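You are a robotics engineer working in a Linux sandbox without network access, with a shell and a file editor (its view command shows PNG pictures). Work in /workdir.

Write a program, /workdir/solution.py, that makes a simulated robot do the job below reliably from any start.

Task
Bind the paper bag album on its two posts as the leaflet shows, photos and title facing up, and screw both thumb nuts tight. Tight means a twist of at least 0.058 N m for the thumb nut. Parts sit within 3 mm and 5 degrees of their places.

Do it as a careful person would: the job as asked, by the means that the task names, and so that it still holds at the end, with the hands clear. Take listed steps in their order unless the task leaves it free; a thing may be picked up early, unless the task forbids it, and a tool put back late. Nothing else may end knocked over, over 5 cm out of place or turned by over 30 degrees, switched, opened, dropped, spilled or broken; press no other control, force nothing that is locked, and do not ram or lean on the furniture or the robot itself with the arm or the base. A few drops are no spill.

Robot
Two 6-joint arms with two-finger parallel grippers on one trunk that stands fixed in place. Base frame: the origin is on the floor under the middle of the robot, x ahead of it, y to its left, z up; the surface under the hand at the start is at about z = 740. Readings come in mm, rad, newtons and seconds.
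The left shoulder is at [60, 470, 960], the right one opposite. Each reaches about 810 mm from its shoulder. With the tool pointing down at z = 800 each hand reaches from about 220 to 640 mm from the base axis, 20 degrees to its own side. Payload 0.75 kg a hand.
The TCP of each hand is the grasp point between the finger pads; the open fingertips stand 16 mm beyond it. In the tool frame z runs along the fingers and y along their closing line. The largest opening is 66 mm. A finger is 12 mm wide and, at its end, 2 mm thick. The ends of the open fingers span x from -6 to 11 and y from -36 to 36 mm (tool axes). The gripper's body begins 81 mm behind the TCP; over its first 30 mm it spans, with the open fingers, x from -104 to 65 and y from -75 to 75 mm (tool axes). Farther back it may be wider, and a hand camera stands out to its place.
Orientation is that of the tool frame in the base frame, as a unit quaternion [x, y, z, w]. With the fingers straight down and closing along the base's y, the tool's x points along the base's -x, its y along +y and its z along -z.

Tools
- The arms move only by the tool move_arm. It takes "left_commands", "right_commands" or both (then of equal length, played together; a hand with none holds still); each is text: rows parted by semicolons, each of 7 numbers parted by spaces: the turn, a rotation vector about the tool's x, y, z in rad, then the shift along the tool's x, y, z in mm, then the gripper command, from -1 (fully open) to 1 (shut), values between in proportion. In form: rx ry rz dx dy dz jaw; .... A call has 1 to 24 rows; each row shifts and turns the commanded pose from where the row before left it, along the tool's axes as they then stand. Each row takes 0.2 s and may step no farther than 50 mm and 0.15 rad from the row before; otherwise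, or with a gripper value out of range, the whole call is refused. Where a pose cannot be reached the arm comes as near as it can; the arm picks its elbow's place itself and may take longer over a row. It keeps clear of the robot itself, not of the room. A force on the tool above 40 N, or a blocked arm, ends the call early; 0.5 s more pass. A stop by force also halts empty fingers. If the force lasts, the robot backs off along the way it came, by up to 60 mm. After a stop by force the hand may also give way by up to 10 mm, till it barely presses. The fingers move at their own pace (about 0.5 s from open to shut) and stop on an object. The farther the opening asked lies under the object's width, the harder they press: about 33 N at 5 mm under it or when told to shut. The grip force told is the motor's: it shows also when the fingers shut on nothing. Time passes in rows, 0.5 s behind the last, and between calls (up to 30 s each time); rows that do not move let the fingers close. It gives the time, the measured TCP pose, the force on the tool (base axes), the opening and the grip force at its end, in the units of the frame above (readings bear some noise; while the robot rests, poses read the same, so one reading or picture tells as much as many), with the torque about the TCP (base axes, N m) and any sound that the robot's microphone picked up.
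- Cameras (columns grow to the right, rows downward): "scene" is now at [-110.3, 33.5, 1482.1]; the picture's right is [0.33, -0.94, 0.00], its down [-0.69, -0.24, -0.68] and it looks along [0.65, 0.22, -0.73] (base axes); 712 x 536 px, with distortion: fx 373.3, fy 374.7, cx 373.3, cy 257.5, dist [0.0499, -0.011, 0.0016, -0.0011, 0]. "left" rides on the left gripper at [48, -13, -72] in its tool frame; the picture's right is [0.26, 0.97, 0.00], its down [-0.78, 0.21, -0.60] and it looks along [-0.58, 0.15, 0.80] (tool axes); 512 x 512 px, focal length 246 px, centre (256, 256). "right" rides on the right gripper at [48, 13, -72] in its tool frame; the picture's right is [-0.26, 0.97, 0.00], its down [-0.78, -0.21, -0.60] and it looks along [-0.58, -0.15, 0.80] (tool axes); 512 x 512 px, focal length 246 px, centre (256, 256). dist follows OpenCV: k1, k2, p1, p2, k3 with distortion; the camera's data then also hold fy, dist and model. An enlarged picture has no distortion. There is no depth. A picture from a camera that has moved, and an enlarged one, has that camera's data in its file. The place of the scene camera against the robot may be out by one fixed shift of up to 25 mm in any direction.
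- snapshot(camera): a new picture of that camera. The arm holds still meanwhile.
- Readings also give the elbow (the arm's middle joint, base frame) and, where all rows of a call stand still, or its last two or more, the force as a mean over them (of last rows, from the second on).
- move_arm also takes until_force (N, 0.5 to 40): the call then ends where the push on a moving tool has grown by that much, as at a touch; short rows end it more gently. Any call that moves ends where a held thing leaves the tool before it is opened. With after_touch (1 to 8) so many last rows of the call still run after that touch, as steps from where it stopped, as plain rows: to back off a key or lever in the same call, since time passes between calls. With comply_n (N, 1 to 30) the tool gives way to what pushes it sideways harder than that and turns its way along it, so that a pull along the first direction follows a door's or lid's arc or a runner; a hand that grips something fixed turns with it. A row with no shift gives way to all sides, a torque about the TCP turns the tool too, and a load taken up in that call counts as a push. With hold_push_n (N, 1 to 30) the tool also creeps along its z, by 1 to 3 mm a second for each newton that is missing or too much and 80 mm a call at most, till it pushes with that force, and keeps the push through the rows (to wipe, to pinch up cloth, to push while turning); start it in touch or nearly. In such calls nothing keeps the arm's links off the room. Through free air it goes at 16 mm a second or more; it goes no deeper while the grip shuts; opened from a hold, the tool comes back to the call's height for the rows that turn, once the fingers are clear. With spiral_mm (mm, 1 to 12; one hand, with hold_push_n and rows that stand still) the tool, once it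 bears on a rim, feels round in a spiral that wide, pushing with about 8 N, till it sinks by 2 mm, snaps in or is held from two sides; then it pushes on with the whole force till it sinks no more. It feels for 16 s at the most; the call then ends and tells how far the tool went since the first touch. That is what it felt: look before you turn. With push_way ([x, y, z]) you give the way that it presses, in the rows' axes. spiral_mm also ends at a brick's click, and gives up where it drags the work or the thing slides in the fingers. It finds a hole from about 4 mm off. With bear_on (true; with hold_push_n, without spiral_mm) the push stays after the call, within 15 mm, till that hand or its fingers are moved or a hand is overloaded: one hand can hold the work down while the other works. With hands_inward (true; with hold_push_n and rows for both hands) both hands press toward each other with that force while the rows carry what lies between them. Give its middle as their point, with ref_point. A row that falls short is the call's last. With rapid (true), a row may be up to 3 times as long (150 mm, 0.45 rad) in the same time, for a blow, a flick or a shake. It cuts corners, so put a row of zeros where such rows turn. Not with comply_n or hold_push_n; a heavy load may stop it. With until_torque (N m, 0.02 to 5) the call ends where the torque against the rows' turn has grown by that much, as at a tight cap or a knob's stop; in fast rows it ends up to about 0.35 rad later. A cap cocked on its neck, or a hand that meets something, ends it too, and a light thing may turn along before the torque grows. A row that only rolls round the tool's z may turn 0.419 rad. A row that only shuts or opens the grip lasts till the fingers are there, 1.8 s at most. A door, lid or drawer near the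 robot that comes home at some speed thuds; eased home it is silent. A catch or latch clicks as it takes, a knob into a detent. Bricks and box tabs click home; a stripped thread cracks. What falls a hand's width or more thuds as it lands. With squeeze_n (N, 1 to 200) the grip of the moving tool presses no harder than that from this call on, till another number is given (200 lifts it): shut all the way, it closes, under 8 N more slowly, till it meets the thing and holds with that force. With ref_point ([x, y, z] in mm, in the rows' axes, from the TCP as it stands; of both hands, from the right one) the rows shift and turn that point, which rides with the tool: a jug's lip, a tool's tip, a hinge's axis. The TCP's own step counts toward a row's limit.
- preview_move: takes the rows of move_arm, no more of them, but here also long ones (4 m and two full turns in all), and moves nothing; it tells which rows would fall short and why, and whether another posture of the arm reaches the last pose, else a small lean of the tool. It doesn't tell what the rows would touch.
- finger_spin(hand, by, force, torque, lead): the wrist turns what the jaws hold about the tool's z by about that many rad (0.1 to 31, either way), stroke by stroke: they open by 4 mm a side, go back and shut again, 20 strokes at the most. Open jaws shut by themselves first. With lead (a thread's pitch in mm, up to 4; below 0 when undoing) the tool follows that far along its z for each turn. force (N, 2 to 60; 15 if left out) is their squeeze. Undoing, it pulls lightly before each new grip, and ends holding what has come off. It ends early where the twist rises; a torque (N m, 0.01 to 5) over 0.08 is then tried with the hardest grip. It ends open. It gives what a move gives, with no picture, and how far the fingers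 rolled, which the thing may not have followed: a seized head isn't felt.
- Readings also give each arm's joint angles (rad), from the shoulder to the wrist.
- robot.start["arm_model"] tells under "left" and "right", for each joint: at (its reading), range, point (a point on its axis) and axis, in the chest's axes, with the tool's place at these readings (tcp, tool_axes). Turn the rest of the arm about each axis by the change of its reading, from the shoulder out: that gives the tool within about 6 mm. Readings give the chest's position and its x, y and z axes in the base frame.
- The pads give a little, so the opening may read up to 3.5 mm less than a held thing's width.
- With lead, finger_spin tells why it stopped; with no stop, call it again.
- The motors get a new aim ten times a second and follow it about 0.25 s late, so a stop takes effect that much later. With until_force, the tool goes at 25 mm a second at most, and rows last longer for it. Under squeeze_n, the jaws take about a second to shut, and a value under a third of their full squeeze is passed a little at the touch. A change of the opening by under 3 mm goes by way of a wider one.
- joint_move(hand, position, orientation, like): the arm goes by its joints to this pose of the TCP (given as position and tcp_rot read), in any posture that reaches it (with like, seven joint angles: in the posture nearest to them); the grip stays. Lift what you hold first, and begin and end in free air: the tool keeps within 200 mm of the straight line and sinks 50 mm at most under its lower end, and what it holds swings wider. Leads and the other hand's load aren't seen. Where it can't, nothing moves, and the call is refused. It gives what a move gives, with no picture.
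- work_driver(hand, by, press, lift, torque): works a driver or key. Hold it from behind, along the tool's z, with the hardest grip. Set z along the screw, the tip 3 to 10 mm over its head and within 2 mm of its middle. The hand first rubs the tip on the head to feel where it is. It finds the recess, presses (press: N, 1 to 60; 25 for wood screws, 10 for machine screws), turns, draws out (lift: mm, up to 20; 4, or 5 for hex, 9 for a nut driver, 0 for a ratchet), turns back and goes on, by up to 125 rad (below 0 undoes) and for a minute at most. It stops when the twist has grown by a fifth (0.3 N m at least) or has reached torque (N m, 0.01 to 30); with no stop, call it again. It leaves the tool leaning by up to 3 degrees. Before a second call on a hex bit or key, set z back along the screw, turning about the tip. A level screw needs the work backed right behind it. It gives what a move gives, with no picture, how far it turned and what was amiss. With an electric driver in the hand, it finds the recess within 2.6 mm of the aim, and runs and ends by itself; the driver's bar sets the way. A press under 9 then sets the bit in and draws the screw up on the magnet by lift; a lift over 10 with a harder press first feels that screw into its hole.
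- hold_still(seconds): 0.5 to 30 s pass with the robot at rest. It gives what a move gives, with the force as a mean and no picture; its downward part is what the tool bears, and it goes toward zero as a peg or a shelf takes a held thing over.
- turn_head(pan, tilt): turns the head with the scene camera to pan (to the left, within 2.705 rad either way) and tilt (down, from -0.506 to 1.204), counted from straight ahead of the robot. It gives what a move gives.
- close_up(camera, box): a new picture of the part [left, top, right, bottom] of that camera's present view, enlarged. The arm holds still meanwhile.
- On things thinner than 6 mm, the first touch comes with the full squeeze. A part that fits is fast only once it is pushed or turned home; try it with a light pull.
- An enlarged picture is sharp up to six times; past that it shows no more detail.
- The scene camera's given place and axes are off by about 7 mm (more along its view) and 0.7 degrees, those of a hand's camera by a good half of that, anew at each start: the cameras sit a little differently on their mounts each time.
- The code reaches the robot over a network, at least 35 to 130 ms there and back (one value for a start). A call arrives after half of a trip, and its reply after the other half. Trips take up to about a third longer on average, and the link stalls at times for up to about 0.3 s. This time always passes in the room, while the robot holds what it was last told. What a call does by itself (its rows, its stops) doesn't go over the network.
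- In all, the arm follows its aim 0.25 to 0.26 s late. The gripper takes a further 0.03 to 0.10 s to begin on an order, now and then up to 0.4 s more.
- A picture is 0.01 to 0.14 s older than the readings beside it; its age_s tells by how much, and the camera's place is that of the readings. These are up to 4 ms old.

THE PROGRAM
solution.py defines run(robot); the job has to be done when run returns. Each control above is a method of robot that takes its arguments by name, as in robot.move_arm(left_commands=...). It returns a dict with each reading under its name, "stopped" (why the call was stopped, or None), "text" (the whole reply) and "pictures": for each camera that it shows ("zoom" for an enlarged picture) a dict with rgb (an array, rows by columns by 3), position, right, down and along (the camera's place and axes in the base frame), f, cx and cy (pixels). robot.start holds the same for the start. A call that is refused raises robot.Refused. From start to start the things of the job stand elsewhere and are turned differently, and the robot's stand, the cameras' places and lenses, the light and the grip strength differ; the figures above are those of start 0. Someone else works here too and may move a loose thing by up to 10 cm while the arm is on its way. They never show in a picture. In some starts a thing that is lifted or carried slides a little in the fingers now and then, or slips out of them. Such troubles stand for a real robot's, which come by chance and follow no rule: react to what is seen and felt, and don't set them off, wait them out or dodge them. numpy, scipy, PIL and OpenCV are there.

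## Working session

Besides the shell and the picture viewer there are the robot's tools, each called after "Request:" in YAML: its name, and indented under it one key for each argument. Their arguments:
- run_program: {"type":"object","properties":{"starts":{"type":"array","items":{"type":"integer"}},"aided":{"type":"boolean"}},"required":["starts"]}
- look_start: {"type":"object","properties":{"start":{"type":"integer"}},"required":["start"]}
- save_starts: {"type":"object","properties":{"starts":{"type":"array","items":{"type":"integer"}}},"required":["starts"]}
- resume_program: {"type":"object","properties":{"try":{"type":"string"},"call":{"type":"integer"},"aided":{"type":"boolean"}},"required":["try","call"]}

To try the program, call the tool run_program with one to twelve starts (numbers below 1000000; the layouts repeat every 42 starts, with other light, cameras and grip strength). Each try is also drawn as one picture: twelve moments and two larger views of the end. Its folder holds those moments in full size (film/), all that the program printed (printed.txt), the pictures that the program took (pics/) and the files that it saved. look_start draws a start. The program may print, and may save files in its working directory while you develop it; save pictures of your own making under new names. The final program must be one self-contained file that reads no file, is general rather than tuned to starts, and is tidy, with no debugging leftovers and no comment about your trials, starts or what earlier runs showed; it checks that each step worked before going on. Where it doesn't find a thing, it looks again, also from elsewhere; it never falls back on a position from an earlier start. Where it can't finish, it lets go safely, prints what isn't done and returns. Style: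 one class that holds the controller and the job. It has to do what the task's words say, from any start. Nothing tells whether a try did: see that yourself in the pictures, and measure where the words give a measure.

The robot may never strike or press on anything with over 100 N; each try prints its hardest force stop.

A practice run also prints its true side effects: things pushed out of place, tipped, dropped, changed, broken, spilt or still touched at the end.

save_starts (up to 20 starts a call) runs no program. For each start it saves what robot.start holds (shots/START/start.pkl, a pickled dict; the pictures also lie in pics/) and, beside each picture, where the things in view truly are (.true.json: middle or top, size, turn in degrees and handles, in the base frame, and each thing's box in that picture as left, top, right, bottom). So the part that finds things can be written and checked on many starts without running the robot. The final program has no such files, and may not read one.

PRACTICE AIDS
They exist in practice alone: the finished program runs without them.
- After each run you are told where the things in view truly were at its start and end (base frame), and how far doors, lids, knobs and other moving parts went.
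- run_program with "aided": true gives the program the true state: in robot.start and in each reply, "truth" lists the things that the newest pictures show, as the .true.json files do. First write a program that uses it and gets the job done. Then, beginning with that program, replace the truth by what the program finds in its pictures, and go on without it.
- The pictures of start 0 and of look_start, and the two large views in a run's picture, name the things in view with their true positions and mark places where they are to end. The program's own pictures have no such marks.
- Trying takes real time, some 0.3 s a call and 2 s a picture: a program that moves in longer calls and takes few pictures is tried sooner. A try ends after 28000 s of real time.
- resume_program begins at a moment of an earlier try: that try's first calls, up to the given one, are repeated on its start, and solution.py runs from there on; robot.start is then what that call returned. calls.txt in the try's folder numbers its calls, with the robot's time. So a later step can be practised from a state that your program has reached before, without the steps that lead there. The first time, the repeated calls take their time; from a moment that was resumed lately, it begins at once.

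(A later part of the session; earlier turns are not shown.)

```bash
cd /workdir; cat src/20_see* src/30_plan*
```

```text
class Part:
    # ------------------------------------------------- finding a camera's place

    @staticmethod
    def view_of(picture, arm=None):
        left, _, right = np.linalg.svd(np.array([picture['right'], picture['down'], picture['along']], float).T)
        return SimpleNamespace(p=np.array(picture['position'], float), R=left @ right, f=picture['f'],
                               c=np.array([picture['cx'], picture['cy']]) - 0.5, rgb=picture['rgb'], arm=arm,
                               edges=None)

    def camera_pose(self, arm, q=None, state=None):
        state = arm.state if state is None else state
        _, _, tcp, axes = self.links(arm, self.joints(arm) if q is None else q, state)
        return tcp + apply(axes, arm.camera.p + state[..., SEAT]), axes @ turn(state[..., SEAT_TURN]) @ arm.camera.R

    def eye(self, arm):
        """The hand's camera as it stands."""
        p, R = self.camera_pose(arm)
        return changed(arm.camera, p=p, R=R)

    def look(self, arm):
        """A picture of the hand's camera, with the arm's model corrected by the grid in it."""
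        view = self.view_of(self.call('snapshot', camera=arm.name)['pictures'][arm.name], arm.name)
        view.p, view.R = self.camera_pose(arm)
        view.fixed = self.fix_arm(arm, view)
        view.p, view.R = self.camera_pose(arm)
        view.mat_tint = arm.camera.mat_tint
        return view

    def zoom(self, arm, points, margin):
        """An enlarged picture of these points, with so many mm round them."""
        whole = self.eye(arm)
        p, R = whole.p, whole.R
        pixels = project(whole, points).reshape(-1, 2)
        half = np.ptp(pixels, axis=0).max() / 2 + margin * whole.f / ((np.asarray(points) - p) @ R[:, 2]).min()
        half = np.clip(half, 43, 255)
        middle = np.clip((pixels.min(0) + pixels.max(0)) / 2, half, 512 - half)
        box = np.round(np.r_[middle - half, middle + half]).astype(int).tolist()
        view = self.view_of(self.call('close_up', camera=arm.name, box=box)['pictures']['zoom'], arm.name)
        return changed(view, p=p, R=R, mat_tint=arm.camera.mat_tint)

    def update(self, arm, slope, miss, weight):
        """One step of the Kalman filter over the arm's model."""
        gain = arm.doubt @ slope.T @ np.linalg.solve(np.eye(len(miss)) + weight @ slope @ arm.doubt @ slope.T, weight)
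        arm.state = arm.state + gain @ miss
        arm.doubt = arm.doubt - gain @ slope @ arm.doubt
        arm.doubt = (arm.doubt + arm.doubt.T) / 2

    def fix_arm(self, arm, view):
        """Corrects the arm's model by where the grid shows its camera to be."""
        q = self.joints(arm)
        keep = np.ones(26)
        keep[NEARBY] = np.exp(-norm(q - arm.fixed_at) / 0.6 - 0.02)
        arm.state, arm.fixed_at = arm.state * keep, q
        arm.doubt = arm.doubt * np.outer(keep, keep) + np.diag((1 - keep ** 2) * SPREAD ** 2)
        found = None
        for _ in range(3):
            nudges = np.vstack([np.zeros(26), np.diag(SPREAD) * 1e-3])
            places, frames = self.camera_pose(arm, q, arm.state + nudges)
            slope = np.hstack([places[1:] - places[0], turn_of(frames[1:] @ frames[0].T)]).T / (SPREAD * 1e-3)
            doubt = slope @ arm.doubt @ slope.T
            if found is None:
                spread = np.sqrt(np.diag(doubt))
                found = self.locate(changed(view, p=places[0], R=frames[0]), min(3 * spread[3:].max() + 0.005, 0.14),
                                    min(3 * spread[2] + 1, 25))
                if found is None:
                    return False
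                if spread[:2].max() > 3.5 and not self.count_squares(found) and spread[:2].max() > 5:
                    return False
                floor = np.diag([0.15 ** 2] * 3 + [0.0006 ** 2] * 3)
                noise = np.linalg.inv(found.weight + 1e-6 * np.eye(6)) * 2 + floor
                state, before = arm.state, arm.doubt
            miss = np.r_[found.p - places[0], turn_of(found.R @ frames[0].T)] + slope @ (arm.state - state)
            self.surprise = miss @ np.linalg.solve(slope @ before @ slope.T + noise, miss)
            arm.state, arm.doubt = state, before
            if self.surprise > 60:
                return False
            self.update(arm, slope, miss, np.linalg.inv(noise))
        if found.score > arm.best_score:
            arm.camera.mat_tint, arm.best_score = found.mat_tint, found.score
        return True

    def slide_camera(self, view, shifts):
        """Of these level shifts of a camera, the one by which the board and what is fixed on it fit its
        picture best, and whether it does so clearly."""
        edges = [rectangle(*np.outer(BOARD, [-1, 1]), MAT, 12), rectangle(*NEST, 803, 6), rectangle(*ALBUM, 807, 6)]
        edges += [rectangle((x - 4, x + 4), RAIL_ENDS, 768, 12) for x in RAILS]
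        for x in SLOTS:
            edges.append(rectangle((x - 11, x + 11), (RACK - 63, RACK + 63), 777, 8))
            edges += [stroke([side, RACK + 55, 880], end, 8) for side in (x - 3, x + 3)
                      for end in ([side, RACK - 55, 880], [side, RACK + 55, 785])]
        edges = np.vstack(edges)
        fits = np.concatenate([self.support(view, edges[:, 0] - some[:, None], edges[:, 1]).mean(1)
                               for some in np.array_split(shifts, len(shifts) // 500 + 1)])
        best = fits.argmax()
        second = fits[norm(shifts - shifts[best]) > 20].max()
        return shifts[best], fits[best] - second > 0.2 * (fits[best] - np.median(fits))

    def count_squares(self, view):
        """Shifts a located camera by whole squares of the grid to its true place; tells whether that is clear."""
        shift, clear = self.slide_camera(shrunk(view, 2), lattice(range(-3, 4), range(-3, 4), [0]) * PITCH)
        view.p = view.p + shift * clear
        return clear

    @staticmethod
    def mat_layers(view):
        """The picture's log brightness, and where it shows the bare mat."""
        soft = cv2.GaussianBlur(view.rgb.astype(np.float32), (0, 0), 2.0)
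        logs = np.log(soft + 8)
        tint = logs[..., [0, 2]] - logs[..., 1:2]
        spots = lattice(np.arange(-160, 161, 5), np.arange(-170, 341, 5), [MAT])
        spots = spots[in_view(view, spots) & (abs(spots[:, :2] - [40, 0]) > [75, 80]).any(1)]
        u, v = np.round(project(view, spots)).astype(int).T
        likely = (soft[v, u, 1] > 45) & (tint[v, u, 0] < 0.3) & (tint[v, u, 1] > -0.55)
        if likely.sum() < 12:
            return None
        tints = tint[v[likely], u[likely]]
        tints = tints[::max(1, len(tints) // 400)]
        alike = (abs(tints[:, None] - tints) < [0.02, 0.035]).all(-1)
        view.mat_tint = tints[alike[alike.sum(1).argmax()]].mean(0)
        grey = np.log(view.rgb.astype(np.float32).mean(-1) + 12)
        smooth, square = cv2.GaussianBlur(grey, (0, 0), 1.2), np.ones((7, 7), np.uint8)
        mat = (abs(tint - view.mat_tint) < [0.065, 0.1]).all(-1) & (soft[..., 1] > 30)
        mat &= cv2.dilate(smooth, square) - cv2.erode(smooth, square) < 0.25
        mat[:2] = mat[-2:] = mat[:, :2] = mat[:, -2:] = False
        return grey, cv2.erode(mat.astype(np.uint8), square[:3, :3])

    @staticmethod
    def grid_marks(view, layers, slack, band):
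        """Pixels on the grid's lines, with the axis that each line fixes and its clearness."""
        step = 0.5
        spots = lattice(*[np.arange(-half - slack, half + slack + 1, 5) for half in BOARD], [MAT])
        spots = spots[in_view(view, spots) & (norm(spots - view.p) < 3.5 * (view.p[2] - MAT))]
        if len(spots) < 20:
            return None
        corner, size = spots.min(0), np.ptp(spots, axis=0)[:2] / step + 1
        grain = np.median((spots - view.p) @ view.R[:, 2]) / view.f
        grey = layers[0] if grain > 0.4 else cv2.GaussianBlur(layers[0], (0, 0), 0.2 / grain)
        grey = flatten(view, grey, corner, step * X, step * Y, size)
        mat = flatten(view, layers[1], corner, step * X, step * Y, size, cv2.INTER_NEAREST)
        mat = cv2.erode(mat, np.ones((5, 5), np.uint8)).astype(np.float32)
        taps = np.arange(-7, 8) / 1.8
        ridge = (1 - taps ** 2) * np.exp(-taps ** 2 / 2)
        ridge -= ridge.mean()
        ridge /= abs(ridge).sum() / 2
        marks, rows = [], int(band / step)
        for axis, (image, mask) in enumerate([(grey, mat), (grey.T, mat.T)]):
            bands = len(image) // rows
            if bands < 1:
                return None
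            lines = cv2.filter2D(image, -1, ridge[None].astype(np.float32)) * mask
            lines, mask = [layer[:bands * rows].reshape(bands, rows, -1) for layer in (lines, mask)]
            cover = np.maximum(mask.sum(1), 1)
            profile, middle = lines.sum(1) / cover, (mask * np.arange(rows)[:, None]).sum(1) / cover
            good = cv2.erode((cover > 0.6 * rows).astype(np.uint8), np.ones((1, 3), np.uint8)) > 0
            if good.sum() < 50:
                return None
            noise = 1.48 * np.median(abs(profile[good])) + 5e-4
            peak = good & (profile >= cv2.dilate(profile, np.ones((1, 21), np.uint8))) & (profile > 1.8 * noise)
            peak[:, [0, -1]] = False
            i, j = np.nonzero(peak)
            left, top, right = profile[i, j - 1], profile[i, j], profile[i, j + 1]
            points = np.zeros((len(i), 3))
            points[:, axis] = j + 0.5 * (left - right) / np.minimum(left + right - 2 * top, -1e-9)
            points[:, 1 - axis] = i * rows + middle[i, j]
            marks.append(np.c_[project(view, corner + points * step), np.full(len(i), axis),
                               np.minimum(top / noise / 6, 1)])
        marks = np.vstack(marks)
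        return (marks[:, :2], marks[:, 2].astype(int), marks[:, 3]) if len(marks) >= 15 else None

    @staticmethod
    def fit_grid(view, marks, scales, prior, spread):
        """Moves the camera till the marks lie on the grid's lines."""
        pixels, axis, clear = marks
        each, view = np.arange(len(axis)), changed(view)
        hold = np.diag(np.repeat(spread, 3) ** -2.0)
        for scale in scales:
            points = at_height(view, pixels, MAT)
            way = points - view.p
            line = np.round((points[each, axis] - GRID[axis]) / PITCH)
            miss = points[each, axis] - GRID[axis] - line * PITCH - STRAY[axis, np.clip(line + 20, 0, 40).astype(int)]
            shift = np.eye(3)[axis]
            shift[:, 2] = -way[each, axis] / way[:, 2]
            slope = np.hstack([shift, np.cross(way, shift)])
            noise = np.hypot(0.12, 0.2 * norm(shift) * (way @ view.R[:, 2]) / view.f / clear)
            weighted = slope.T / (1 + (miss / np.maximum(scale, 2.5 * noise)) ** 2) ** 2 / noise ** 2
            view.weight = weighted @ slope
            drift = np.r_[view.p - prior.p, turn_of(view.R @ prior.R.T)]
            step = -np.linalg.solve(view.weight + hold, weighted @ miss + hold @ drift)
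            view.p, view.R = view.p + step[:3], turn(step[3:]) @ view.R
        view.score = clear @ np.exp(-(miss / 0.7) ** 2)
        view.share = view.score / clear.sum()
        return view

    def locate(self, view, angle, height):
        """The camera's pose as the grid shows it, but for whole squares; None if the grid isn't seen."""
        layers = self.mat_layers(view)
        marks = layers and self.grid_marks(view, layers, 30 if angle > 0.03 else 5, 12)
        if marks is None:
            return None
        pixels, axis, clear = marks
        some = np.sort(np.argsort(-clear, kind='stable')[:len(clear) * 3 // 4])[::max(1, len(clear) // 260)]
        turns = lattice(*[np.linspace(-angle, angle, 2 * int(angle / 0.023) + 3)] * 3)
        turns = turn(turns[norm(turns) <= 1.3 * angle])
        ways = np.einsum('rij,nj->rni', turns, rays(view, pixels[some]))
        spans = -ways[:, np.arange(len(some)), axis[some]] / np.minimum(ways[..., 2], -1e-3)
        above = view.p[2] - MAT
        heights = above + np.linspace(-height, height, 2 * int(height / above / 0.015) + 3)
        phase = (2 * np.pi / PITCH * heights).astype(np.float32)[:, None, None] * spans.astype(np.float32)
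        votes = (np.eye(2)[axis[some]] * clear[some, None]).astype(np.float32)
        waves = np.cos(phase) @ votes + 1j * (np.sin(phase) @ votes)
        fits = []
        for rank in np.argsort(-abs(waves).sum(-1).ravel())[:4]:
            i, j = np.unravel_index(rank, waves.shape[:2])
            shift = (GRID - np.angle(waves[i, j]) * PITCH / 2 / np.pi - view.p[:2] + PITCH / 2) % PITCH - PITCH / 2
            guess = changed(view, p=np.r_[view.p[:2] + shift, MAT + heights[i]], R=turns[j] @ view.R)
            fits.append(self.fit_grid(guess, marks, (3, 2, 2, 1.5, 1, 0.7), guess, (10, 0.1)))
        best = max(fits, key=lambda fit: fit.score)
        best.p[:2] -= np.round((best.p - view.p)[:2] / PITCH) * PITCH
        marks = self.grid_marks(best, layers, -2, 16)
        if marks is None:
            return None
        best = self.fit_grid(best, marks, (1, 0.7, 0.5, 0.4, 0.4), best, (10, 0.1))
        best.mat = layers[1]
        return best if best.score > 10 and best.share > 0.55 else None
# A finger's outline: its z, its two ends along x, and its inner and outer face beyond the pad.
FINGER = np.array([[16, 0, 7, 0, 2], [8, -3, 9, 0, 6], [0, -6, 11, 0, 10], [-10, -10, 12, 1, 15],
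                   [-22, -15, 14, 2, 21], [-34, -20, 16, 3, 26], [-46, -26, 23, 4, 29],
                   [-57, -31, 28, 5, 29], [-76, -24, 18, 6, 29]], float)
# The rest of the hand as boxes in the tool's frame: rail, camera, motor, bracket and wrist.
BODY = np.array([[-22, 17, -75, 75, -108, -78], [39, 65, -23, 23, -97, -73], [-40, 12, -23, 23, -136, -88],
                 [-116, -40, -22, 22, -142, -97], [-24, 24, -26, 26, -200, -136]], float)
# Half sizes of the boxes, from the floor up, round the mount of an arm.
MOUNT = ((100, 100, 900), (62, 62, 1005))
PARKED = np.array([-0.05, -0.15, 1.6, 0.0, 1.5, 0.0])
#FUNC
def box(middle, half, yaw=0.0):
    return np.r_[middle, half, yaw]


def block(x, y, top):
    """An upright box that stands on the floor."""
    return box([np.mean(x), np.mean(y), top / 2], [np.ptp(x) / 2, np.ptp(y) / 2, top / 2])


def distances(points, boxes):
    """The distance from each point to the nearest box, right up to 80 mm; negative inside."""
    points = np.asarray(points, np.float32)
    least = np.full(points.shape[:-1], 1e3, np.float32)
    boxes, flat = np.array(boxes, np.float32).reshape(-1, 7), points.reshape(-1, 3)
    span = np.where(boxes[:, 6:] == 0, boxes[:, 3:6], norm(boxes[:, 3:6])[:, None]) + 80
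    near = ((boxes[:, :3] + span > flat.min(0, initial=1e4)) & (boxes[:, :3] - span < flat.max(0, initial=-1e4))).all(1)
    for x, y, z, half_x, half_y, half_z, yaw in boxes[near]:
        dx, dy, cos, sin = points[..., 0] - x, points[..., 1] - y, np.cos(yaw), np.sin(yaw)
        a, b = abs(cos * dx + sin * dy) - half_x, abs(cos * dy - sin * dx) - half_y
        c = abs(points[..., 2] - z) - half_z
        outside = np.sqrt(np.maximum(a, 0) ** 2 + np.maximum(b, 0) ** 2 + np.maximum(c, 0) ** 2)
        least = np.minimum(least, outside + np.minimum(np.maximum(np.maximum(a, b), c), 0))
    return least


def rim(thing):
    """Points along the upper edges of a box and down its corners."""
    x, y, z, half_x, half_y, half_z, _ = thing
    points = lattice(*[np.linspace(-half, half, int(half / 7) + 2) for half in (half_x, half_y)], -18 * np.arange(5))
    sides = (abs(points[:, :2]) > [half_x - 1, half_y - 1]).sum(1)
    return points[sides + (points[:, 2] == 0) > 1] + [x, y, z + half_z]


def boxes_of(ranges):
    ranges = np.reshape(ranges, (-1, 3, 2))
    return np.c_[ranges.mean(2), np.ptp(ranges, axis=2) / 2, np.zeros(len(ranges))]


def frame(along, closing):
    """Tool axes from the way the fingers point and the line on which they close."""
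    along = unit(np.asarray(along, float))
    across = unit(np.cross(closing, along))
    return np.stack([across, np.cross(along, across), along + 0 * across], -1)
class Part:
    # ------------------------------------------------------------ free ways

    @staticmethod
    def finger_points(opening):
        side = [[x, opening / 2 + y, z] for z, *ends in FINGER for x in ends[:2] for y in ends[2:]]
        return np.array([side, np.array(side) * [1, -1, 1]])

    def hand_points(self, arm, opening):
        """Points on the hand and its load in the tool's frame, each with the room it needs."""
        fingers = self.finger_points(opening).reshape(-1, 3)
        body = [lattice(*[np.linspace(low, high, int((high - low) / 32) + 2) for low, high in part.reshape(3, 2)])
                for part in BODY]
        load = np.zeros((0, 3)) if arm.held is None else arm.held.middle + corners(arm.held.kind) @ arm.held.axes.T
        points = np.vstack([fingers, *body, load])
        room = self.caution * np.clip(-0.05 * points[:, 2], 0, 6)
        room[len(points) - len(load):] = 0
        return points, room

    def obstacles(self, without=()):
        boxes = {**self.things, **{name: bounds(thing) for name, thing in self.loose.items()}}
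        return [value for name, value in boxes.items() if name not in without]

    def other(self, arm):
        return self.right if arm is self.left else self.left

    def shoulder(self, arm):
        return (arm.shoulder - arm.state[ORIGIN]) @ about(Z, arm.state[YAW])

    def arm_spheres(self, arm, q):
        """Middles and radii of spheres round an arm's links."""
        elbow, wrist, _, _ = self.links(arm, q)
        middles = [elbow + share * (self.shoulder(arm) - elbow) for share in (0.5, 0.25, 0)]
        middles += [elbow + share * (wrist - elbow) for share in np.linspace(0.15, 1, 7)]
        return np.stack(middles, -2), np.array([55] * 3 + [45] * 7)

    def room_to_mate(self, mate, q, points):
        """How far these points are from the other arm, its hand and its load."""
        middles, radii = self.arm_spheres(mate, q)
        room = distances(points, np.c_[middles, np.outer(radii, [0.8] * 3), 0 * radii])
        tcp, axes = self.pose(mate, q)
        points = (points - tcp) @ axes
        if mate.held is not None:
            load = box([0, -50, 0], [50, 58, 0]) if mate.held.kind == 'sheet' else box([0, 0, 0], [55, 0, 0])
            room = np.minimum(room, distances((points - mate.held.middle) @ mate.held.axes, load))
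        return np.minimum(room, distances(points, boxes_of([*BODY, [-30, 28, -62, 62, -80, -30], [-18, 16, -55, 55, -30, 16]])))

    def clearance(self, arm, q, opening=None, without=(), mate_at=None):
        """The room that the arm has to spare at each of these postures; very low beyond its joints' ends."""
        q, mate = np.atleast_2d(q), self.other(arm)
        spare = np.full(len(q), -1e3)
        valid = ((q > JOINT_LOW) & (q < JOINT_HIGH)).all(1)
        if not valid.any():
            return spare
        opening = (1 - arm.jaw) * OPENING / 2 if opening is None else opening
        hand, room = self.hand_points(arm, opening)
        tcp, axes = self.pose(arm, q[valid])
        hand = tcp[:, None] + hand @ axes.transpose(0, 2, 1)
        middles, radii = self.arm_spheres(arm, q[valid])
        points, room = np.concatenate([hand, middles], 1), np.r_[room, radii]
        mounts = [box(self.shoulder(each) * [1, 1, 0], half) for each in self.arms for half in MOUNT]
        free = [distances(points, self.obstacles(without)) - room, distances(hand, mounts) - 10,
                self.room_to_mate(mate, self.joints(mate) if mate_at is None else mate_at, points) - room - 20]
        if arm.held is not None:
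            free += [norm(hand - middles[:, i, None]) - 60 for i in range(3)]
        rims = np.vstack([np.zeros(3)] + [rim(thing) for name, thing in self.things.items()
                                          if name not in without and thing[3:5].max() < 80 and thing[2] + thing[5] > 800])
        rims = rims[((rims > hand.min((0, 1)) - 30) & (rims < hand.max((0, 1)) + 30)).all(1)]
        roots = [[-24, 20, *np.sort([side * (opening / 2 + 4), side * (opening / 2 + 27)]), -76, -40] for side in (-1, 1)]
        free.append(distances((rims - tcp[:, None]) @ axes, boxes_of([*BODY, *roots])) - 3 * self.caution)
        spare[valid] = np.hstack(free).min(1)
        return spare

    @staticmethod
    def between(*postures):
        return np.vstack([np.linspace(a, b, int(abs(b - a).max() / 0.03) + 2)[1:]
                          for a, b in zip(postures, postures[1:])])

    def route(self, arm, goal):
        """Joint readings along a free way to this posture, or None."""
        ends = np.clip([self.joints(arm), goal], JOINT_LOW + 0.002, JOINT_HIGH - 0.002)
        spare, places = self.clearance(arm, ends), self.pose(arm, ends)[0]
        slack = np.minimum(spare - 1, 0.6 * spare)

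        def advance(a, b):
            """The postures from a toward b, as far as they are free."""
            path = self.between(a, b)
            needed = np.minimum(slack + 0.12 * norm(self.pose(arm, path)[0][:, None] - places), 15).min(1)
            free = np.cumprod(self.clearance(arm, path) > needed)
            return path[:free.sum()], free.all()

        chance, scale = self.chance, np.array([1, 1, 1, 0.4, 0.4, 0.3])
        trees, order = [[[ends[0]]], [[ends[1]]]], None
        for attempt in range(1000):
            side = attempt % 2
            tcp, axes = self.pose(arm, trees[side][chance.integers(len(trees[side]))][-1])
            if attempt == 0:
                target = ends[0]
            elif attempt % 8 in (3, 4):
                target = trees[side][-1][-1] - 0.4 * chance.random() * np.eye(6)[1]
            elif attempt % 4 < 2 or attempt < 8:
                target = self.solve(arm, tcp + 70 * Z * chance.random() - 60 * axes[:, 2] * chance.random()
                                    + chance.normal(0, min(attempt, 30), 3), axes)
            else:
                target = ends[0] + chance.random() * (ends[1] - ends[0]) + chance.normal(-0.3 * np.eye(6)[1], 0.2 / scale)
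            reached = []
            for tree in (trees[side], trees[1 - side]):
                branch = min(tree, key=lambda way: norm((way[-1] - target) * scale))
                path, whole = advance(branch[-1], target)
                if len(path) < 3 and not whole:
                    break
                target = target if whole else path[-2]
                tree.append(branch + [target])
                reached.append(whole)
            if reached[1:] == [True]:
                order = trees[0][-1] + trees[1][-1][-2::-1]
                break
        if order is None:
            return None
        short = [0]
        while short[-1] < len(order) - 1:
            short.append(next((i for i in range(len(order) - 1, short[-1] + 1, -1)
                               if advance(order[short[-1]], order[i])[1]), short[-1] + 1))
        return self.between(*[order[i] for i in short])

    def travel(self, arm, goal, pace=1.0):
        """Goes to a posture by a free way."""
        path = self.route(arm, goal)
        if path is None:
            raise Trouble('no free way for the %s arm' % arm.name)
        if not self.follow(arm, path, pace):
            raise Trouble('the %s arm was stopped on its way' % arm.name)

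    def park(self, arm):
        if abs(self.joints(arm) - PARKED).max() > 0.08:
            self.travel(arm, PARKED)

    def unhidden(self, arm, pixels, opening):
        """Which pixels of a hand's picture are neither off its edge nor on its fingers."""
        mask = np.zeros((512, 512), np.uint8)
        camera = changed(arm.camera, p=arm.camera.p + arm.state[SEAT])
        for finger in self.finger_points(opening):
            cv2.fillConvexPoly(mask, cv2.convexHull(np.round(project(camera, finger[:-4])).astype(np.int32)), 1)
        mask[[0, -1]] = mask[:, [0, -1]] = 1
        room = cv2.distanceTransform(1 - mask, cv2.DIST_L2, 3)
        u, v = np.moveaxis(np.clip(pixels, 0, 511).astype(int), -1, 0)
        return room[v, u]

    def viewpoint(self, arm, points, distance, toward=Z, leeway=0.6, without=()):
        """A posture from which the hand's camera sees these points, from about the given side."""
        points = np.asarray(points, float)
        middle, chance, count = points.mean(0), self.chance, 6000
        side = unit(toward + chance.normal(0, leeway / 2, (count, 3)) * chance.random((count, 1)))
        span = distance * chance.uniform(0.95, 1.4, count)
        sight = unit(rays(arm.camera, chance.uniform([150, 60], [362, 360], (count, 2))))
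        axes = frame(-side, chance.normal(size=(count, 3))) @ frame(sight, Y).transpose(0, 2, 1)
        eye = middle + side * span[:, None]
        q = self.solve(arm, eye - axes @ (arm.camera.p + arm.state[SEAT]), axes)
        local = (points - eye[:, None]) @ axes @ arm.camera.R
        room = self.unhidden(arm, local[..., :2] / np.maximum(local[..., 2:], 1) * arm.camera.f + arm.camera.c,
                             (1 - arm.jaw) * OPENING / 2).min(1)
        cost = (4 * norm(side - toward) / leeway + 3 * span / distance - np.minimum(room, 40) / 20
                + 0.4 * norm((q - self.joints(arm)) * [1, 1, 1, 0.5, 0.5, 0.5]))
        good = np.nonzero((room > 12) & ((q > JOINT_LOW + 0.1) & (q < JOINT_HIGH - 0.1)).all(1))[0]
        good = good[np.argsort(cost[good])][:300]
        lines = points[:, None] + np.linspace(0.08, 1, 30)[:, None] * (eye[good, None, None] - points[:, None])
        open_view = distances(lines, self.obstacles(without)) > 0
        good = good[open_view.all((1, 2)) & (self.clearance(arm, q[good]) > 15)]
        return q[good[0]] if len(good) else None

    def calibrate(self, arm):
        """Looks at the mat from a few sides, to learn how the arm truly stands."""
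        spot = np.array([-70, 150, MAT] if arm is self.left else [-60, -115, MAT])
        seated, fixes = False, 0
        for x, y, distance, aside in ((0, 0, 260, 0), (-0.5, 0, 180, 0), (0, 0.5, 180, 0), (0, 0.3, 320, 80),
                                      (-0.4, 0.4, 240, 60), (0.2, 0, 200, 110), (-0.3, 0, 330, 30)):
            posture = self.viewpoint(arm, [spot + aside * arm.side * Y], distance if fixes else max(distance, 260),
                                     unit(np.array([x, -y * arm.side, 1])), 0.7)
            if posture is not None:
                self.travel(arm, posture)
                seated = seated or self.fix_fingers(arm)
                fixes += self.look(arm).fixed
            if seated and fixes >= 3:
                return
        if not fixes:
            raise Trouble('the %s camera did not see the mat' % arm.name)
```

```bash
cd /workdir; cat src/50_grip* src/60_hold* src/70_sheets*
```

```text
# Half sizes. A strip's and a nut's own frame lies in its middle, z up, a strip's x along it.
STRIP, NUT = np.array([55.0, 8.0, 2.0]), np.array([9.0, 9.0, 6.5])
#FUNC
def part(kind, middle, axes=np.eye(3)):
    return SimpleNamespace(kind=kind, middle=np.array(middle, float), axes=axes)


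def bounds(thing):
    """An upright box round a strip or a nut."""
    if thing.kind == 'nut':
        return box(thing.middle, [9, 9, 9 - 2.5 * thing.axes[2, 2] ** 8])
    return box(thing.middle, STRIP + 55 * abs(thing.axes[2, 0]) * Z, np.arctan2(thing.axes[1, 0], thing.axes[0, 0]))
class Part:
    # -------------------------------------------------------- choosing a grip

    def grips(self, kind, shut):
        """Ways to hold a strip or a nut: its middle and axes in the tool's frame, how awkward each is,
        and how much more so for setting it on the posts, when the camera has to see it well.

        The thing may lie askew between the open fingers; it turns straight as they shut.
        """
        pad = np.array([3.5, 0, 16])
        if kind == 'strip':
            tilt, skew, along = lattice(np.radians([-48, -40, -32, -24, -16, -8, 0, 8, 16, 24, 30, 35, 39]),
                                        np.arange(-3, 4) * 0.3, np.arange(-48, 49, 8)).T
            askew = skew * (not shut)
            axes = about(Y, -tilt) @ about(X, np.pi) @ about(Z, askew)
            up = axes[..., 2]
            middle = pad - (3.5 * abs(up[:, :1]) - 2) * up - along[:, None] * axes[..., 0]
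            awkward = abs(tilt) * 2 + abs(skew) * 12 + (along / 30) ** 2
            seen = np.all([in_view(arm.camera, holes(part(kind, middle, axes)), 22) for arm in self.arms], (0, 2))
            blind = np.where(seen & (tilt > -0.45) & (abs(along) < 41), abs(tilt - 0.35) * 5, np.inf)
            opening = 23 + 8 * abs(askew) + 18 * askew ** 2
        else:
            tilts = np.r_[-54, -51, -45, -40, -35, -30:-8:3, -5, 0, 10, 20, 25, 30, 36, 39]
            tilts = np.r_[tilts, (tilts + 360) % 360 - 180, -110, -90, -70, 70, 90, 110]
            tilt, skew, aside = lattice(np.radians(tilts), np.arange(-2, 3) * 0.19, [-2.5, 0, 2.5]).T
            askew = skew * (not shut)
            axes = about(Y, -tilt) @ about(X, np.pi + askew)
            middle = pad - np.outer(3.5 - 23 * askew ** 2, Z) + np.outer(aside, X)
            awkward = abs(tilt) + abs(skew) * 20 + abs(aside)
            blind = np.where((abs(tilt - 0.45) < 0.3) & (skew == 0), abs(tilt - 0.55) * 9, np.inf)
            opening = np.full(len(tilt), 25.0)
        return SimpleNamespace(middle=middle, axes=axes, awkward=awkward, blind=blind, skew=skew, opening=opening)

    def reach_cost(self, arm, tcp, axes, opening, without=()):
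        """How awkward these tool poses are, with the way down to them; infinite where they can't be had."""
        shape, tcp, axes = tcp.shape[:-1], tcp.reshape(-1, 3), axes.reshape(-1, 3, 3)
        low, high = self.solve(arm, tcp + 1.5 * Z, axes), self.solve(arm, tcp + 35 * Z, axes)
        margin = np.minimum(np.minimum(low, high) - JOINT_LOW, JOINT_HIGH - np.maximum(low, high))
        cost = (np.maximum(1 - margin / [0.3, 0.3, 0.6, 0.4, 0.3, 0.4], 0) ** 2).sum(1) * 8
        good = np.nonzero((margin > [0.1, 0.05, 0.1, 0.1, 0.1, 0.1]).all(1))[0]
        for q, room in ((low, 0), (high, 3)):
            good = good[self.clearance(arm, q[good], opening, without, mate_at=PARKED) > room]
        return np.where(np.isin(np.arange(len(cost)), good), cost, np.inf).reshape(shape)

    def ways_to_hold(self, thing, grips, without):
        """For each arm and grip, the cost of holding a thing that lies so, and the best of its like poses."""
        first, count = thing.axes, 2 if thing.kind == 'strip' else 36
        if thing.kind == 'nut' and abs(first[2, 2]) < 0.97:
            first, count = frame(first[:, 2], np.cross(Z, first[:, 2])), 2
        alike = first @ about(Z, np.arange(count) * 2 * np.pi / count)
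        tool = alike @ grips.axes.transpose(0, 2, 1)[:, None]
        tcp = thing.middle - apply(tool, grips.middle[:, None])
        cost = np.full((2, *tcp.shape[:2]), np.inf)
        for opening in np.unique(grips.opening):
            some = grips.opening == opening
            cost[:, some] = [self.reach_cost(arm, tcp[some], tool[some], opening, without) for arm in self.arms]
        return cost.min(-1), alike[cost.argmin(-1)]

    def resting_places(self, thing, name=None):
        """Poses on the free mat in which a loose thing may be put down to be gripped anew."""
        others = self.obstacles(['board', 'table', name])
        spots = lattice(np.arange(-130, 131, 20), np.arange(-130, 311, 20), [MAT + 2])
        room = distances(spots, others)
        chosen = []
        for spot in spots[np.argsort(-room)][:(room > 30).sum()]:
            if all(norm(spot - other) > 75 for other in chosen):
                chosen.append(spot)
        for x, y, _ in chosen[:7]:
            if thing.kind == 'nut':
                yield part('nut', [x, y, MAT + NUT[2]], about(X, np.pi * (thing.axes[2, 2] < -0.9)))
            for yaw in np.arange(8) * np.pi / 8:
                line = [x, y, MAT + STRIP[2]] + np.linspace(-55, 55, 13)[:, None] * about(Z, yaw)[:, 0]
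                if thing.kind == 'nut':
                    yield part('nut', [x, y, MAT + NUT[0]], about(Z, 2 * yaw) @ about(Y, np.pi / 2))
                elif distances(line, others).min() > 20 and (abs(line[:, :2]) < BOARD).all():
                    yield part('strip', line[6], about(Z, yaw))

    def plan_carry(self, name, goal, halts, direct=True):
        """The first leg of the best way to bring a loose thing to a goal pose, with halts to change the grip."""
        thing = self.loose[name]
        wide, shut = self.grips(thing.kind, False), self.grips(thing.kind, True)
        take, taken = self.ways_to_hold(thing, wide, [name])
        give, given = self.ways_to_hold(goal, shut, [name, 'post0', 'post1'])
        take = take + shut.awkward + 2 * max(self.misses - 1, 0) * self.chance.random(take.shape)
        give = give + shut.blind
        some, stops = np.arange(take.shape[1]), [(goal, give, given)]
        total, which = take + give, np.zeros(take.shape, int)
        if halts and np.isfinite(take.min()) and (total.min() > 10 or not direct):
            some = np.unique([np.argsort(cost, axis=1)[:, :10] for cost in (take, give + shut.awkward)])
            if thing.kind == 'nut' and thing.axes[2, 2] < 0.9:
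                some = np.union1d(some, np.nonzero(shut.skew == 0)[0])
            grips = SimpleNamespace(**{key: values[some] for key, values in vars(shut).items()})
            take, taken, stops = take[:, some], taken[:, some], [(goal, give[:, some], given[:, some])]
            stops += [(place, *self.ways_to_hold(place, grips, [name])) for place in self.resting_places(thing, name)]
            hold = np.array([cost for _, cost, _ in stops])
            rest = np.r_[0, np.full(len(stops) - 1, np.inf)][:, None, None]
            for _ in range(halts):
                rest[1:, 0, 0] = 7 + (hold[1:] + grips.awkward + (hold + rest).min(0)).min((1, 2))
            rest[0] = 0 if direct else np.inf
            total, which = take + (hold + rest).min(0), (hold + rest).argmin(0)
        side, grip = np.unravel_index(total.argmin(), total.shape)
        (place, _, placed), index = stops[which[side, grip]], some[grip]
        return SimpleNamespace(cost=total.min(), name=name, arm=self.arms[side], final=place is goal,
                               opening=wide.opening[index], wide=part(thing.kind, wide.middle[index], wide.axes[index]),
                               shut=part(thing.kind, shut.middle[index], shut.axes[index]),
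                               taken=changed(thing, axes=taken[side, grip]), placed=changed(place, axes=placed[side, grip]))
PAD = np.array([3.5, 0.0, 12.0])
# How far a held part may be from where it is thought to be: along its own axes, then about them.
SLACK = {'sheet': np.array([3, 3, 0.8, 0.025, 0.025, 0.1]), 'strip': np.array([4, 0.5, 0.8, 0.04, 0.07, 0.02])}
#FUNC
def tool_for(thing, held):
    """The tool's pose that gives a held thing this pose."""
    axes = thing.axes @ held.axes.T
    return thing.middle - axes @ held.middle, axes


def corners(kind):
    """Points on a part's outline, in its own frame."""
    if kind == 'sheet':
        return lattice(np.linspace(-58, 58, 7), np.linspace(-115, 11, 7), [-3, 3])
    return lattice(np.linspace(-55, 55, 8), [-8, 8], [-2]) if kind == 'strip' else lattice([-7, 7], [-7, 7], [-6, 6])
class Part:
    # ------------------------------------------------------------ held things

    def carried(self, arm):
        """The pose of what the hand holds."""
        tcp, axes = self.pose(arm)
        return part(arm.held.kind, tcp + axes @ arm.held.middle, axes @ arm.held.axes)

    def attach(self, arm, thing):
        """Notes that the hand holds a thing that has this pose now."""
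        tcp, axes = self.pose(arm)
        arm.held = part(thing.kind, (thing.middle - tcp) @ axes, axes.T @ thing.axes)

    def width(self, arm):
        return self.now[arm.name + '_grip_width']

    def grasp(self, arm, force):
        """Shuts the fingers and gives the width of what they hold."""
        arm.gripped = self.set_jaws(arm, 0, 1, squeeze_n=force)
        return arm.gripped

    def ungrasp(self, arm, width):
        arm.held = None
        self.set_jaws(arm, width, 1)

    def fix_load(self, arm, eye, reach=8):
        """Finds how the held sheet or strip lies in the fingers, by the camera of the given arm."""
        thing, (tcp, axes) = self.carried(arm), self.pose(arm)
        pivot, tries = tcp + axes @ PAD, [(reach, 1, 0), (22, 3, 0)]
        if thing.kind == 'sheet':
            tries[1:] = [(45, 3, swing) for swing in (0, 0.4, -0.4, 0.8, -0.8)]
        for reach, slack, swing in tries:
            swung = about(thing.axes[:, 2], swing)
            guess = part(thing.kind, pivot + swung @ (thing.middle - pivot), swung @ thing.axes)
            seen, fit = self.see_holes(self.zoom(eye, holes(guess), reach + 5), guess, pivot, SLACK[thing.kind] * slack, reach)
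            if fit > 0.34:
                return self.attach(arm, seen)
        raise Trouble('the holes of the held %s were not seen' % thing.kind)

    def can_give(self, arm, goal):
        """Whether the hand, as it holds its load, has room to bring it to a pose on the posts."""
        posture = self.solve(arm, *tool_for(goal, arm.held))
        return self.clearance(arm, posture, without=('post0', 'post1', 'stack'))[0] > -8

    def seat(self, kind, z, tilt=0.0):
        """The pose of a sheet or a strip with its holes round the posts."""
        along = self.posts[1] - self.posts[0]
        return part(kind, [*self.posts.mean(0)[:2], z], about(Z, np.arctan2(along[1], along[0])) @ about(X, -tilt))

    def align(self, arm, goal, **limits):
        return self.settle(arm, goal.middle, goal.axes @ arm.held.axes.T, arm.held.middle, **limits)

    def lower(self, arm, z):
        """Lowers the held part's middle to a height by the shoulder."""
        return self.sink(arm, arm.held.middle, self.carried(arm).middle[2] - z)
#FUNC
class Part:
    # ------------------------------------------------------- pages and cover

    def plan_sheet(self, slot):
        """A sheet as it stands in the rack, and how the right hand holds it best: by its free corner."""
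        arm, cover = self.right, slot == 4
        sheet = part('sheet', [SLOTS[slot], RACK, 770 if cover else 767], np.stack([Y, -Z, -X], 1))
        slant, side = lattice(np.radians(np.arange(35, 81, 5)), [1, -1]).T
        axes = frame(np.outer(np.sin(slant), Y) - np.outer(np.cos(slant), Z), np.outer(side, X))
        tcp = sheet.middle + [0, -45 if cover else -42, 103 if cover else 100] + 0 * axes[..., 2]
        grips = [part('sheet', (sheet.middle - p) @ R, R.T @ sheet.axes) for p, R in zip(tcp, axes)]
        seat = self.seat('sheet', TIPS - 4, 0.12)
        over, turned = map(np.array, zip(*[tool_for(seat, grip) for grip in grips]))
        cost = (self.reach_cost(arm, tcp, axes, 28, ['sheet%d' % slot]) + self.reach_cost(arm, over, turned, 12, ['stack'])
                + self.reach_cost(arm, over - 45 * turned[..., 2], turned, 12) + 3 * abs(slant - 1.05) - side)
        return sheet, grips[cost.argmin()]

    def watch_posts(self):
        """Sets the left camera over the posts, measures them and tells what lies uppermost between them."""
        for distance, leeway in ((175, 0.3), (210, 0.8), (150, 0.6)):
            posture = self.viewpoint(self.left, self.posts, distance, unit(Z + 0.25 * Y), leeway, ('post0', 'post1'))
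            if posture is not None:
                self.travel(self.left, posture)
                self.look(self.left)
                uppermost = self.fix_posts(self.left)
                if uppermost:
                    return uppermost
        raise Trouble('the posts were not seen')

    def fix_posts(self, eye):
        view = self.zoom(eye, self.posts, 14)
        posts, fit = self.see_posts(view, 4)
        if fit < 0.25:
            return None
        self.posts = posts
        beside = posts[:, None] + lattice([-14, -10, -7, 7, 10, 14], [-3, 0, 3], [self.top + 2 - TIPS])
        tints = cv2.remap(tint_of(view), project(view, beside).astype(np.float32), None, cv2.INTER_LINEAR)
        kinds = np.where(tints[..., 1] < -0.3, 'page', np.where(tints[..., 0] > 0.17, 'cover', 'strip'))
        near, far = [max(('page', 'cover', 'strip'), key=lambda kind: (each == kind).sum()) for each in kinds]
        return near if near == far else 'askew'

    def draw_sheet(self, slot):
        """Takes a sheet out of the rack."""
        if 'sheet%d' % slot not in self.things:
            raise Trouble('a sheet was lost on its way')
        arm, (sheet, grip), self.drawn = self.right, self.plan_sheet(slot), slot
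        tcp, axes = tool_for(sheet, grip)
        self.set_jaws(arm, 30, 1)
        self.travel(arm, self.solve(arm, tcp - 50 * axes[:, 2], axes))
        self.look(arm)
        self.glide(arm, tcp, axes, pace=0.5)
        self.settle(arm, tcp, axes, np.zeros(3), 1.2, (-2, 2), tries=2)
        if not 0.8 < self.grasp(arm, 200) < 11:
            raise Trouble('no sheet was gripped')
        del self.things['sheet%d' % slot]
        self.attach(arm, sheet)
        self.glide(arm, tcp + 30 * Z, axes, pace=0.3)
        self.glide(arm, tcp + (50 if slot == 4 else 140) * Z, axes, pace=0.7)

    def thread(self, arm, eye, tilt):
        """Brings the holes of the held part over the posts and onto them."""
        kind = arm.held.kind
        for attempt in range(5):
            goal = self.seat(kind, TIPS + 1, tilt)
            if not self.can_give(arm, goal):
                raise Trouble('the %s has slid too far in the fingers' % kind)
            self.align(arm, goal, within=2.5, above=(5, 12), tries=3)
            self.fix_load(arm, eye)
            self.align(arm, goal, within=0.7, above=(2.5, 11))
            self.lower(arm, TIPS - 2)
            self.glide(arm, *tool_for(self.seat(kind, TIPS - 5, tilt), arm.held), pace=0.1, learn=False)
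            self.fix_load(arm, eye)
            miss = holes(self.carried(arm)) - self.posts
            if (norm(miss[:, :2]) < 3.5).all() and (miss[:, 2] < 1).all():
                return
            self.glide(arm, *tool_for(self.seat(kind, TIPS + 8, tilt), arm.held), pace=0.2, learn=False)
        raise Trouble('the holes did not go onto the posts')

    def add_layer(self):
        self.top += 4
        self.things['stack'] = block(*ALBUM, self.top + 3)

    def return_sheet(self):
        """Stands the held sheet back in its slot."""
        arm = self.right
        tcp, axes = tool_for(self.plan_sheet(self.drawn)[0], arm.held)
        self.travel(arm, self.solve(arm, tcp + 45 * Z, axes))
        self.look(arm)
        self.settle(arm, tcp + 25 * Z, axes, np.zeros(3), 0.8, (-2, 5))
        self.glide(arm, tcp + 2 * Z, axes, pace=0.2)
        self.ungrasp(arm, 30)
        self.glide(arm, tcp - 50 * axes[:, 2], axes, pace=0.4)
        self.things['sheet%d' % self.drawn] = standing(self.drawn)

    def bind_sheet(self, number, again):
        arm, slot, (kind, tilt) = self.right, self.slots[number], ('cover', 0.15) if number == 4 else ('page', 0.1)
        if (again or not number) and self.watch_posts() == kind:
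            return self.add_layer()
        if arm.held is not None and not self.can_give(arm, self.seat('sheet', TIPS + 1, tilt)):
            self.return_sheet()
        if arm.held is None:
            self.draw_sheet(slot)
        tcp, axes = tool_for(self.seat('sheet', TIPS + 24, tilt), arm.held)
        self.travel(arm, self.solve(arm, tcp - 14 * Y, axes))
        self.look(self.left)
        self.fix_load(arm, self.left, 25)
        self.thread(arm, self.left, tilt)
        self.ungrasp(arm, 14)
        tcp, axes = self.pose(arm)
        self.glide(arm, tcp - 45 * axes[:, 2], axes, pace=0.4)
        if self.fix_posts(self.left) != kind:
            raise Trouble('the %s does not lie on the posts' % kind)
        self.add_layer()
```

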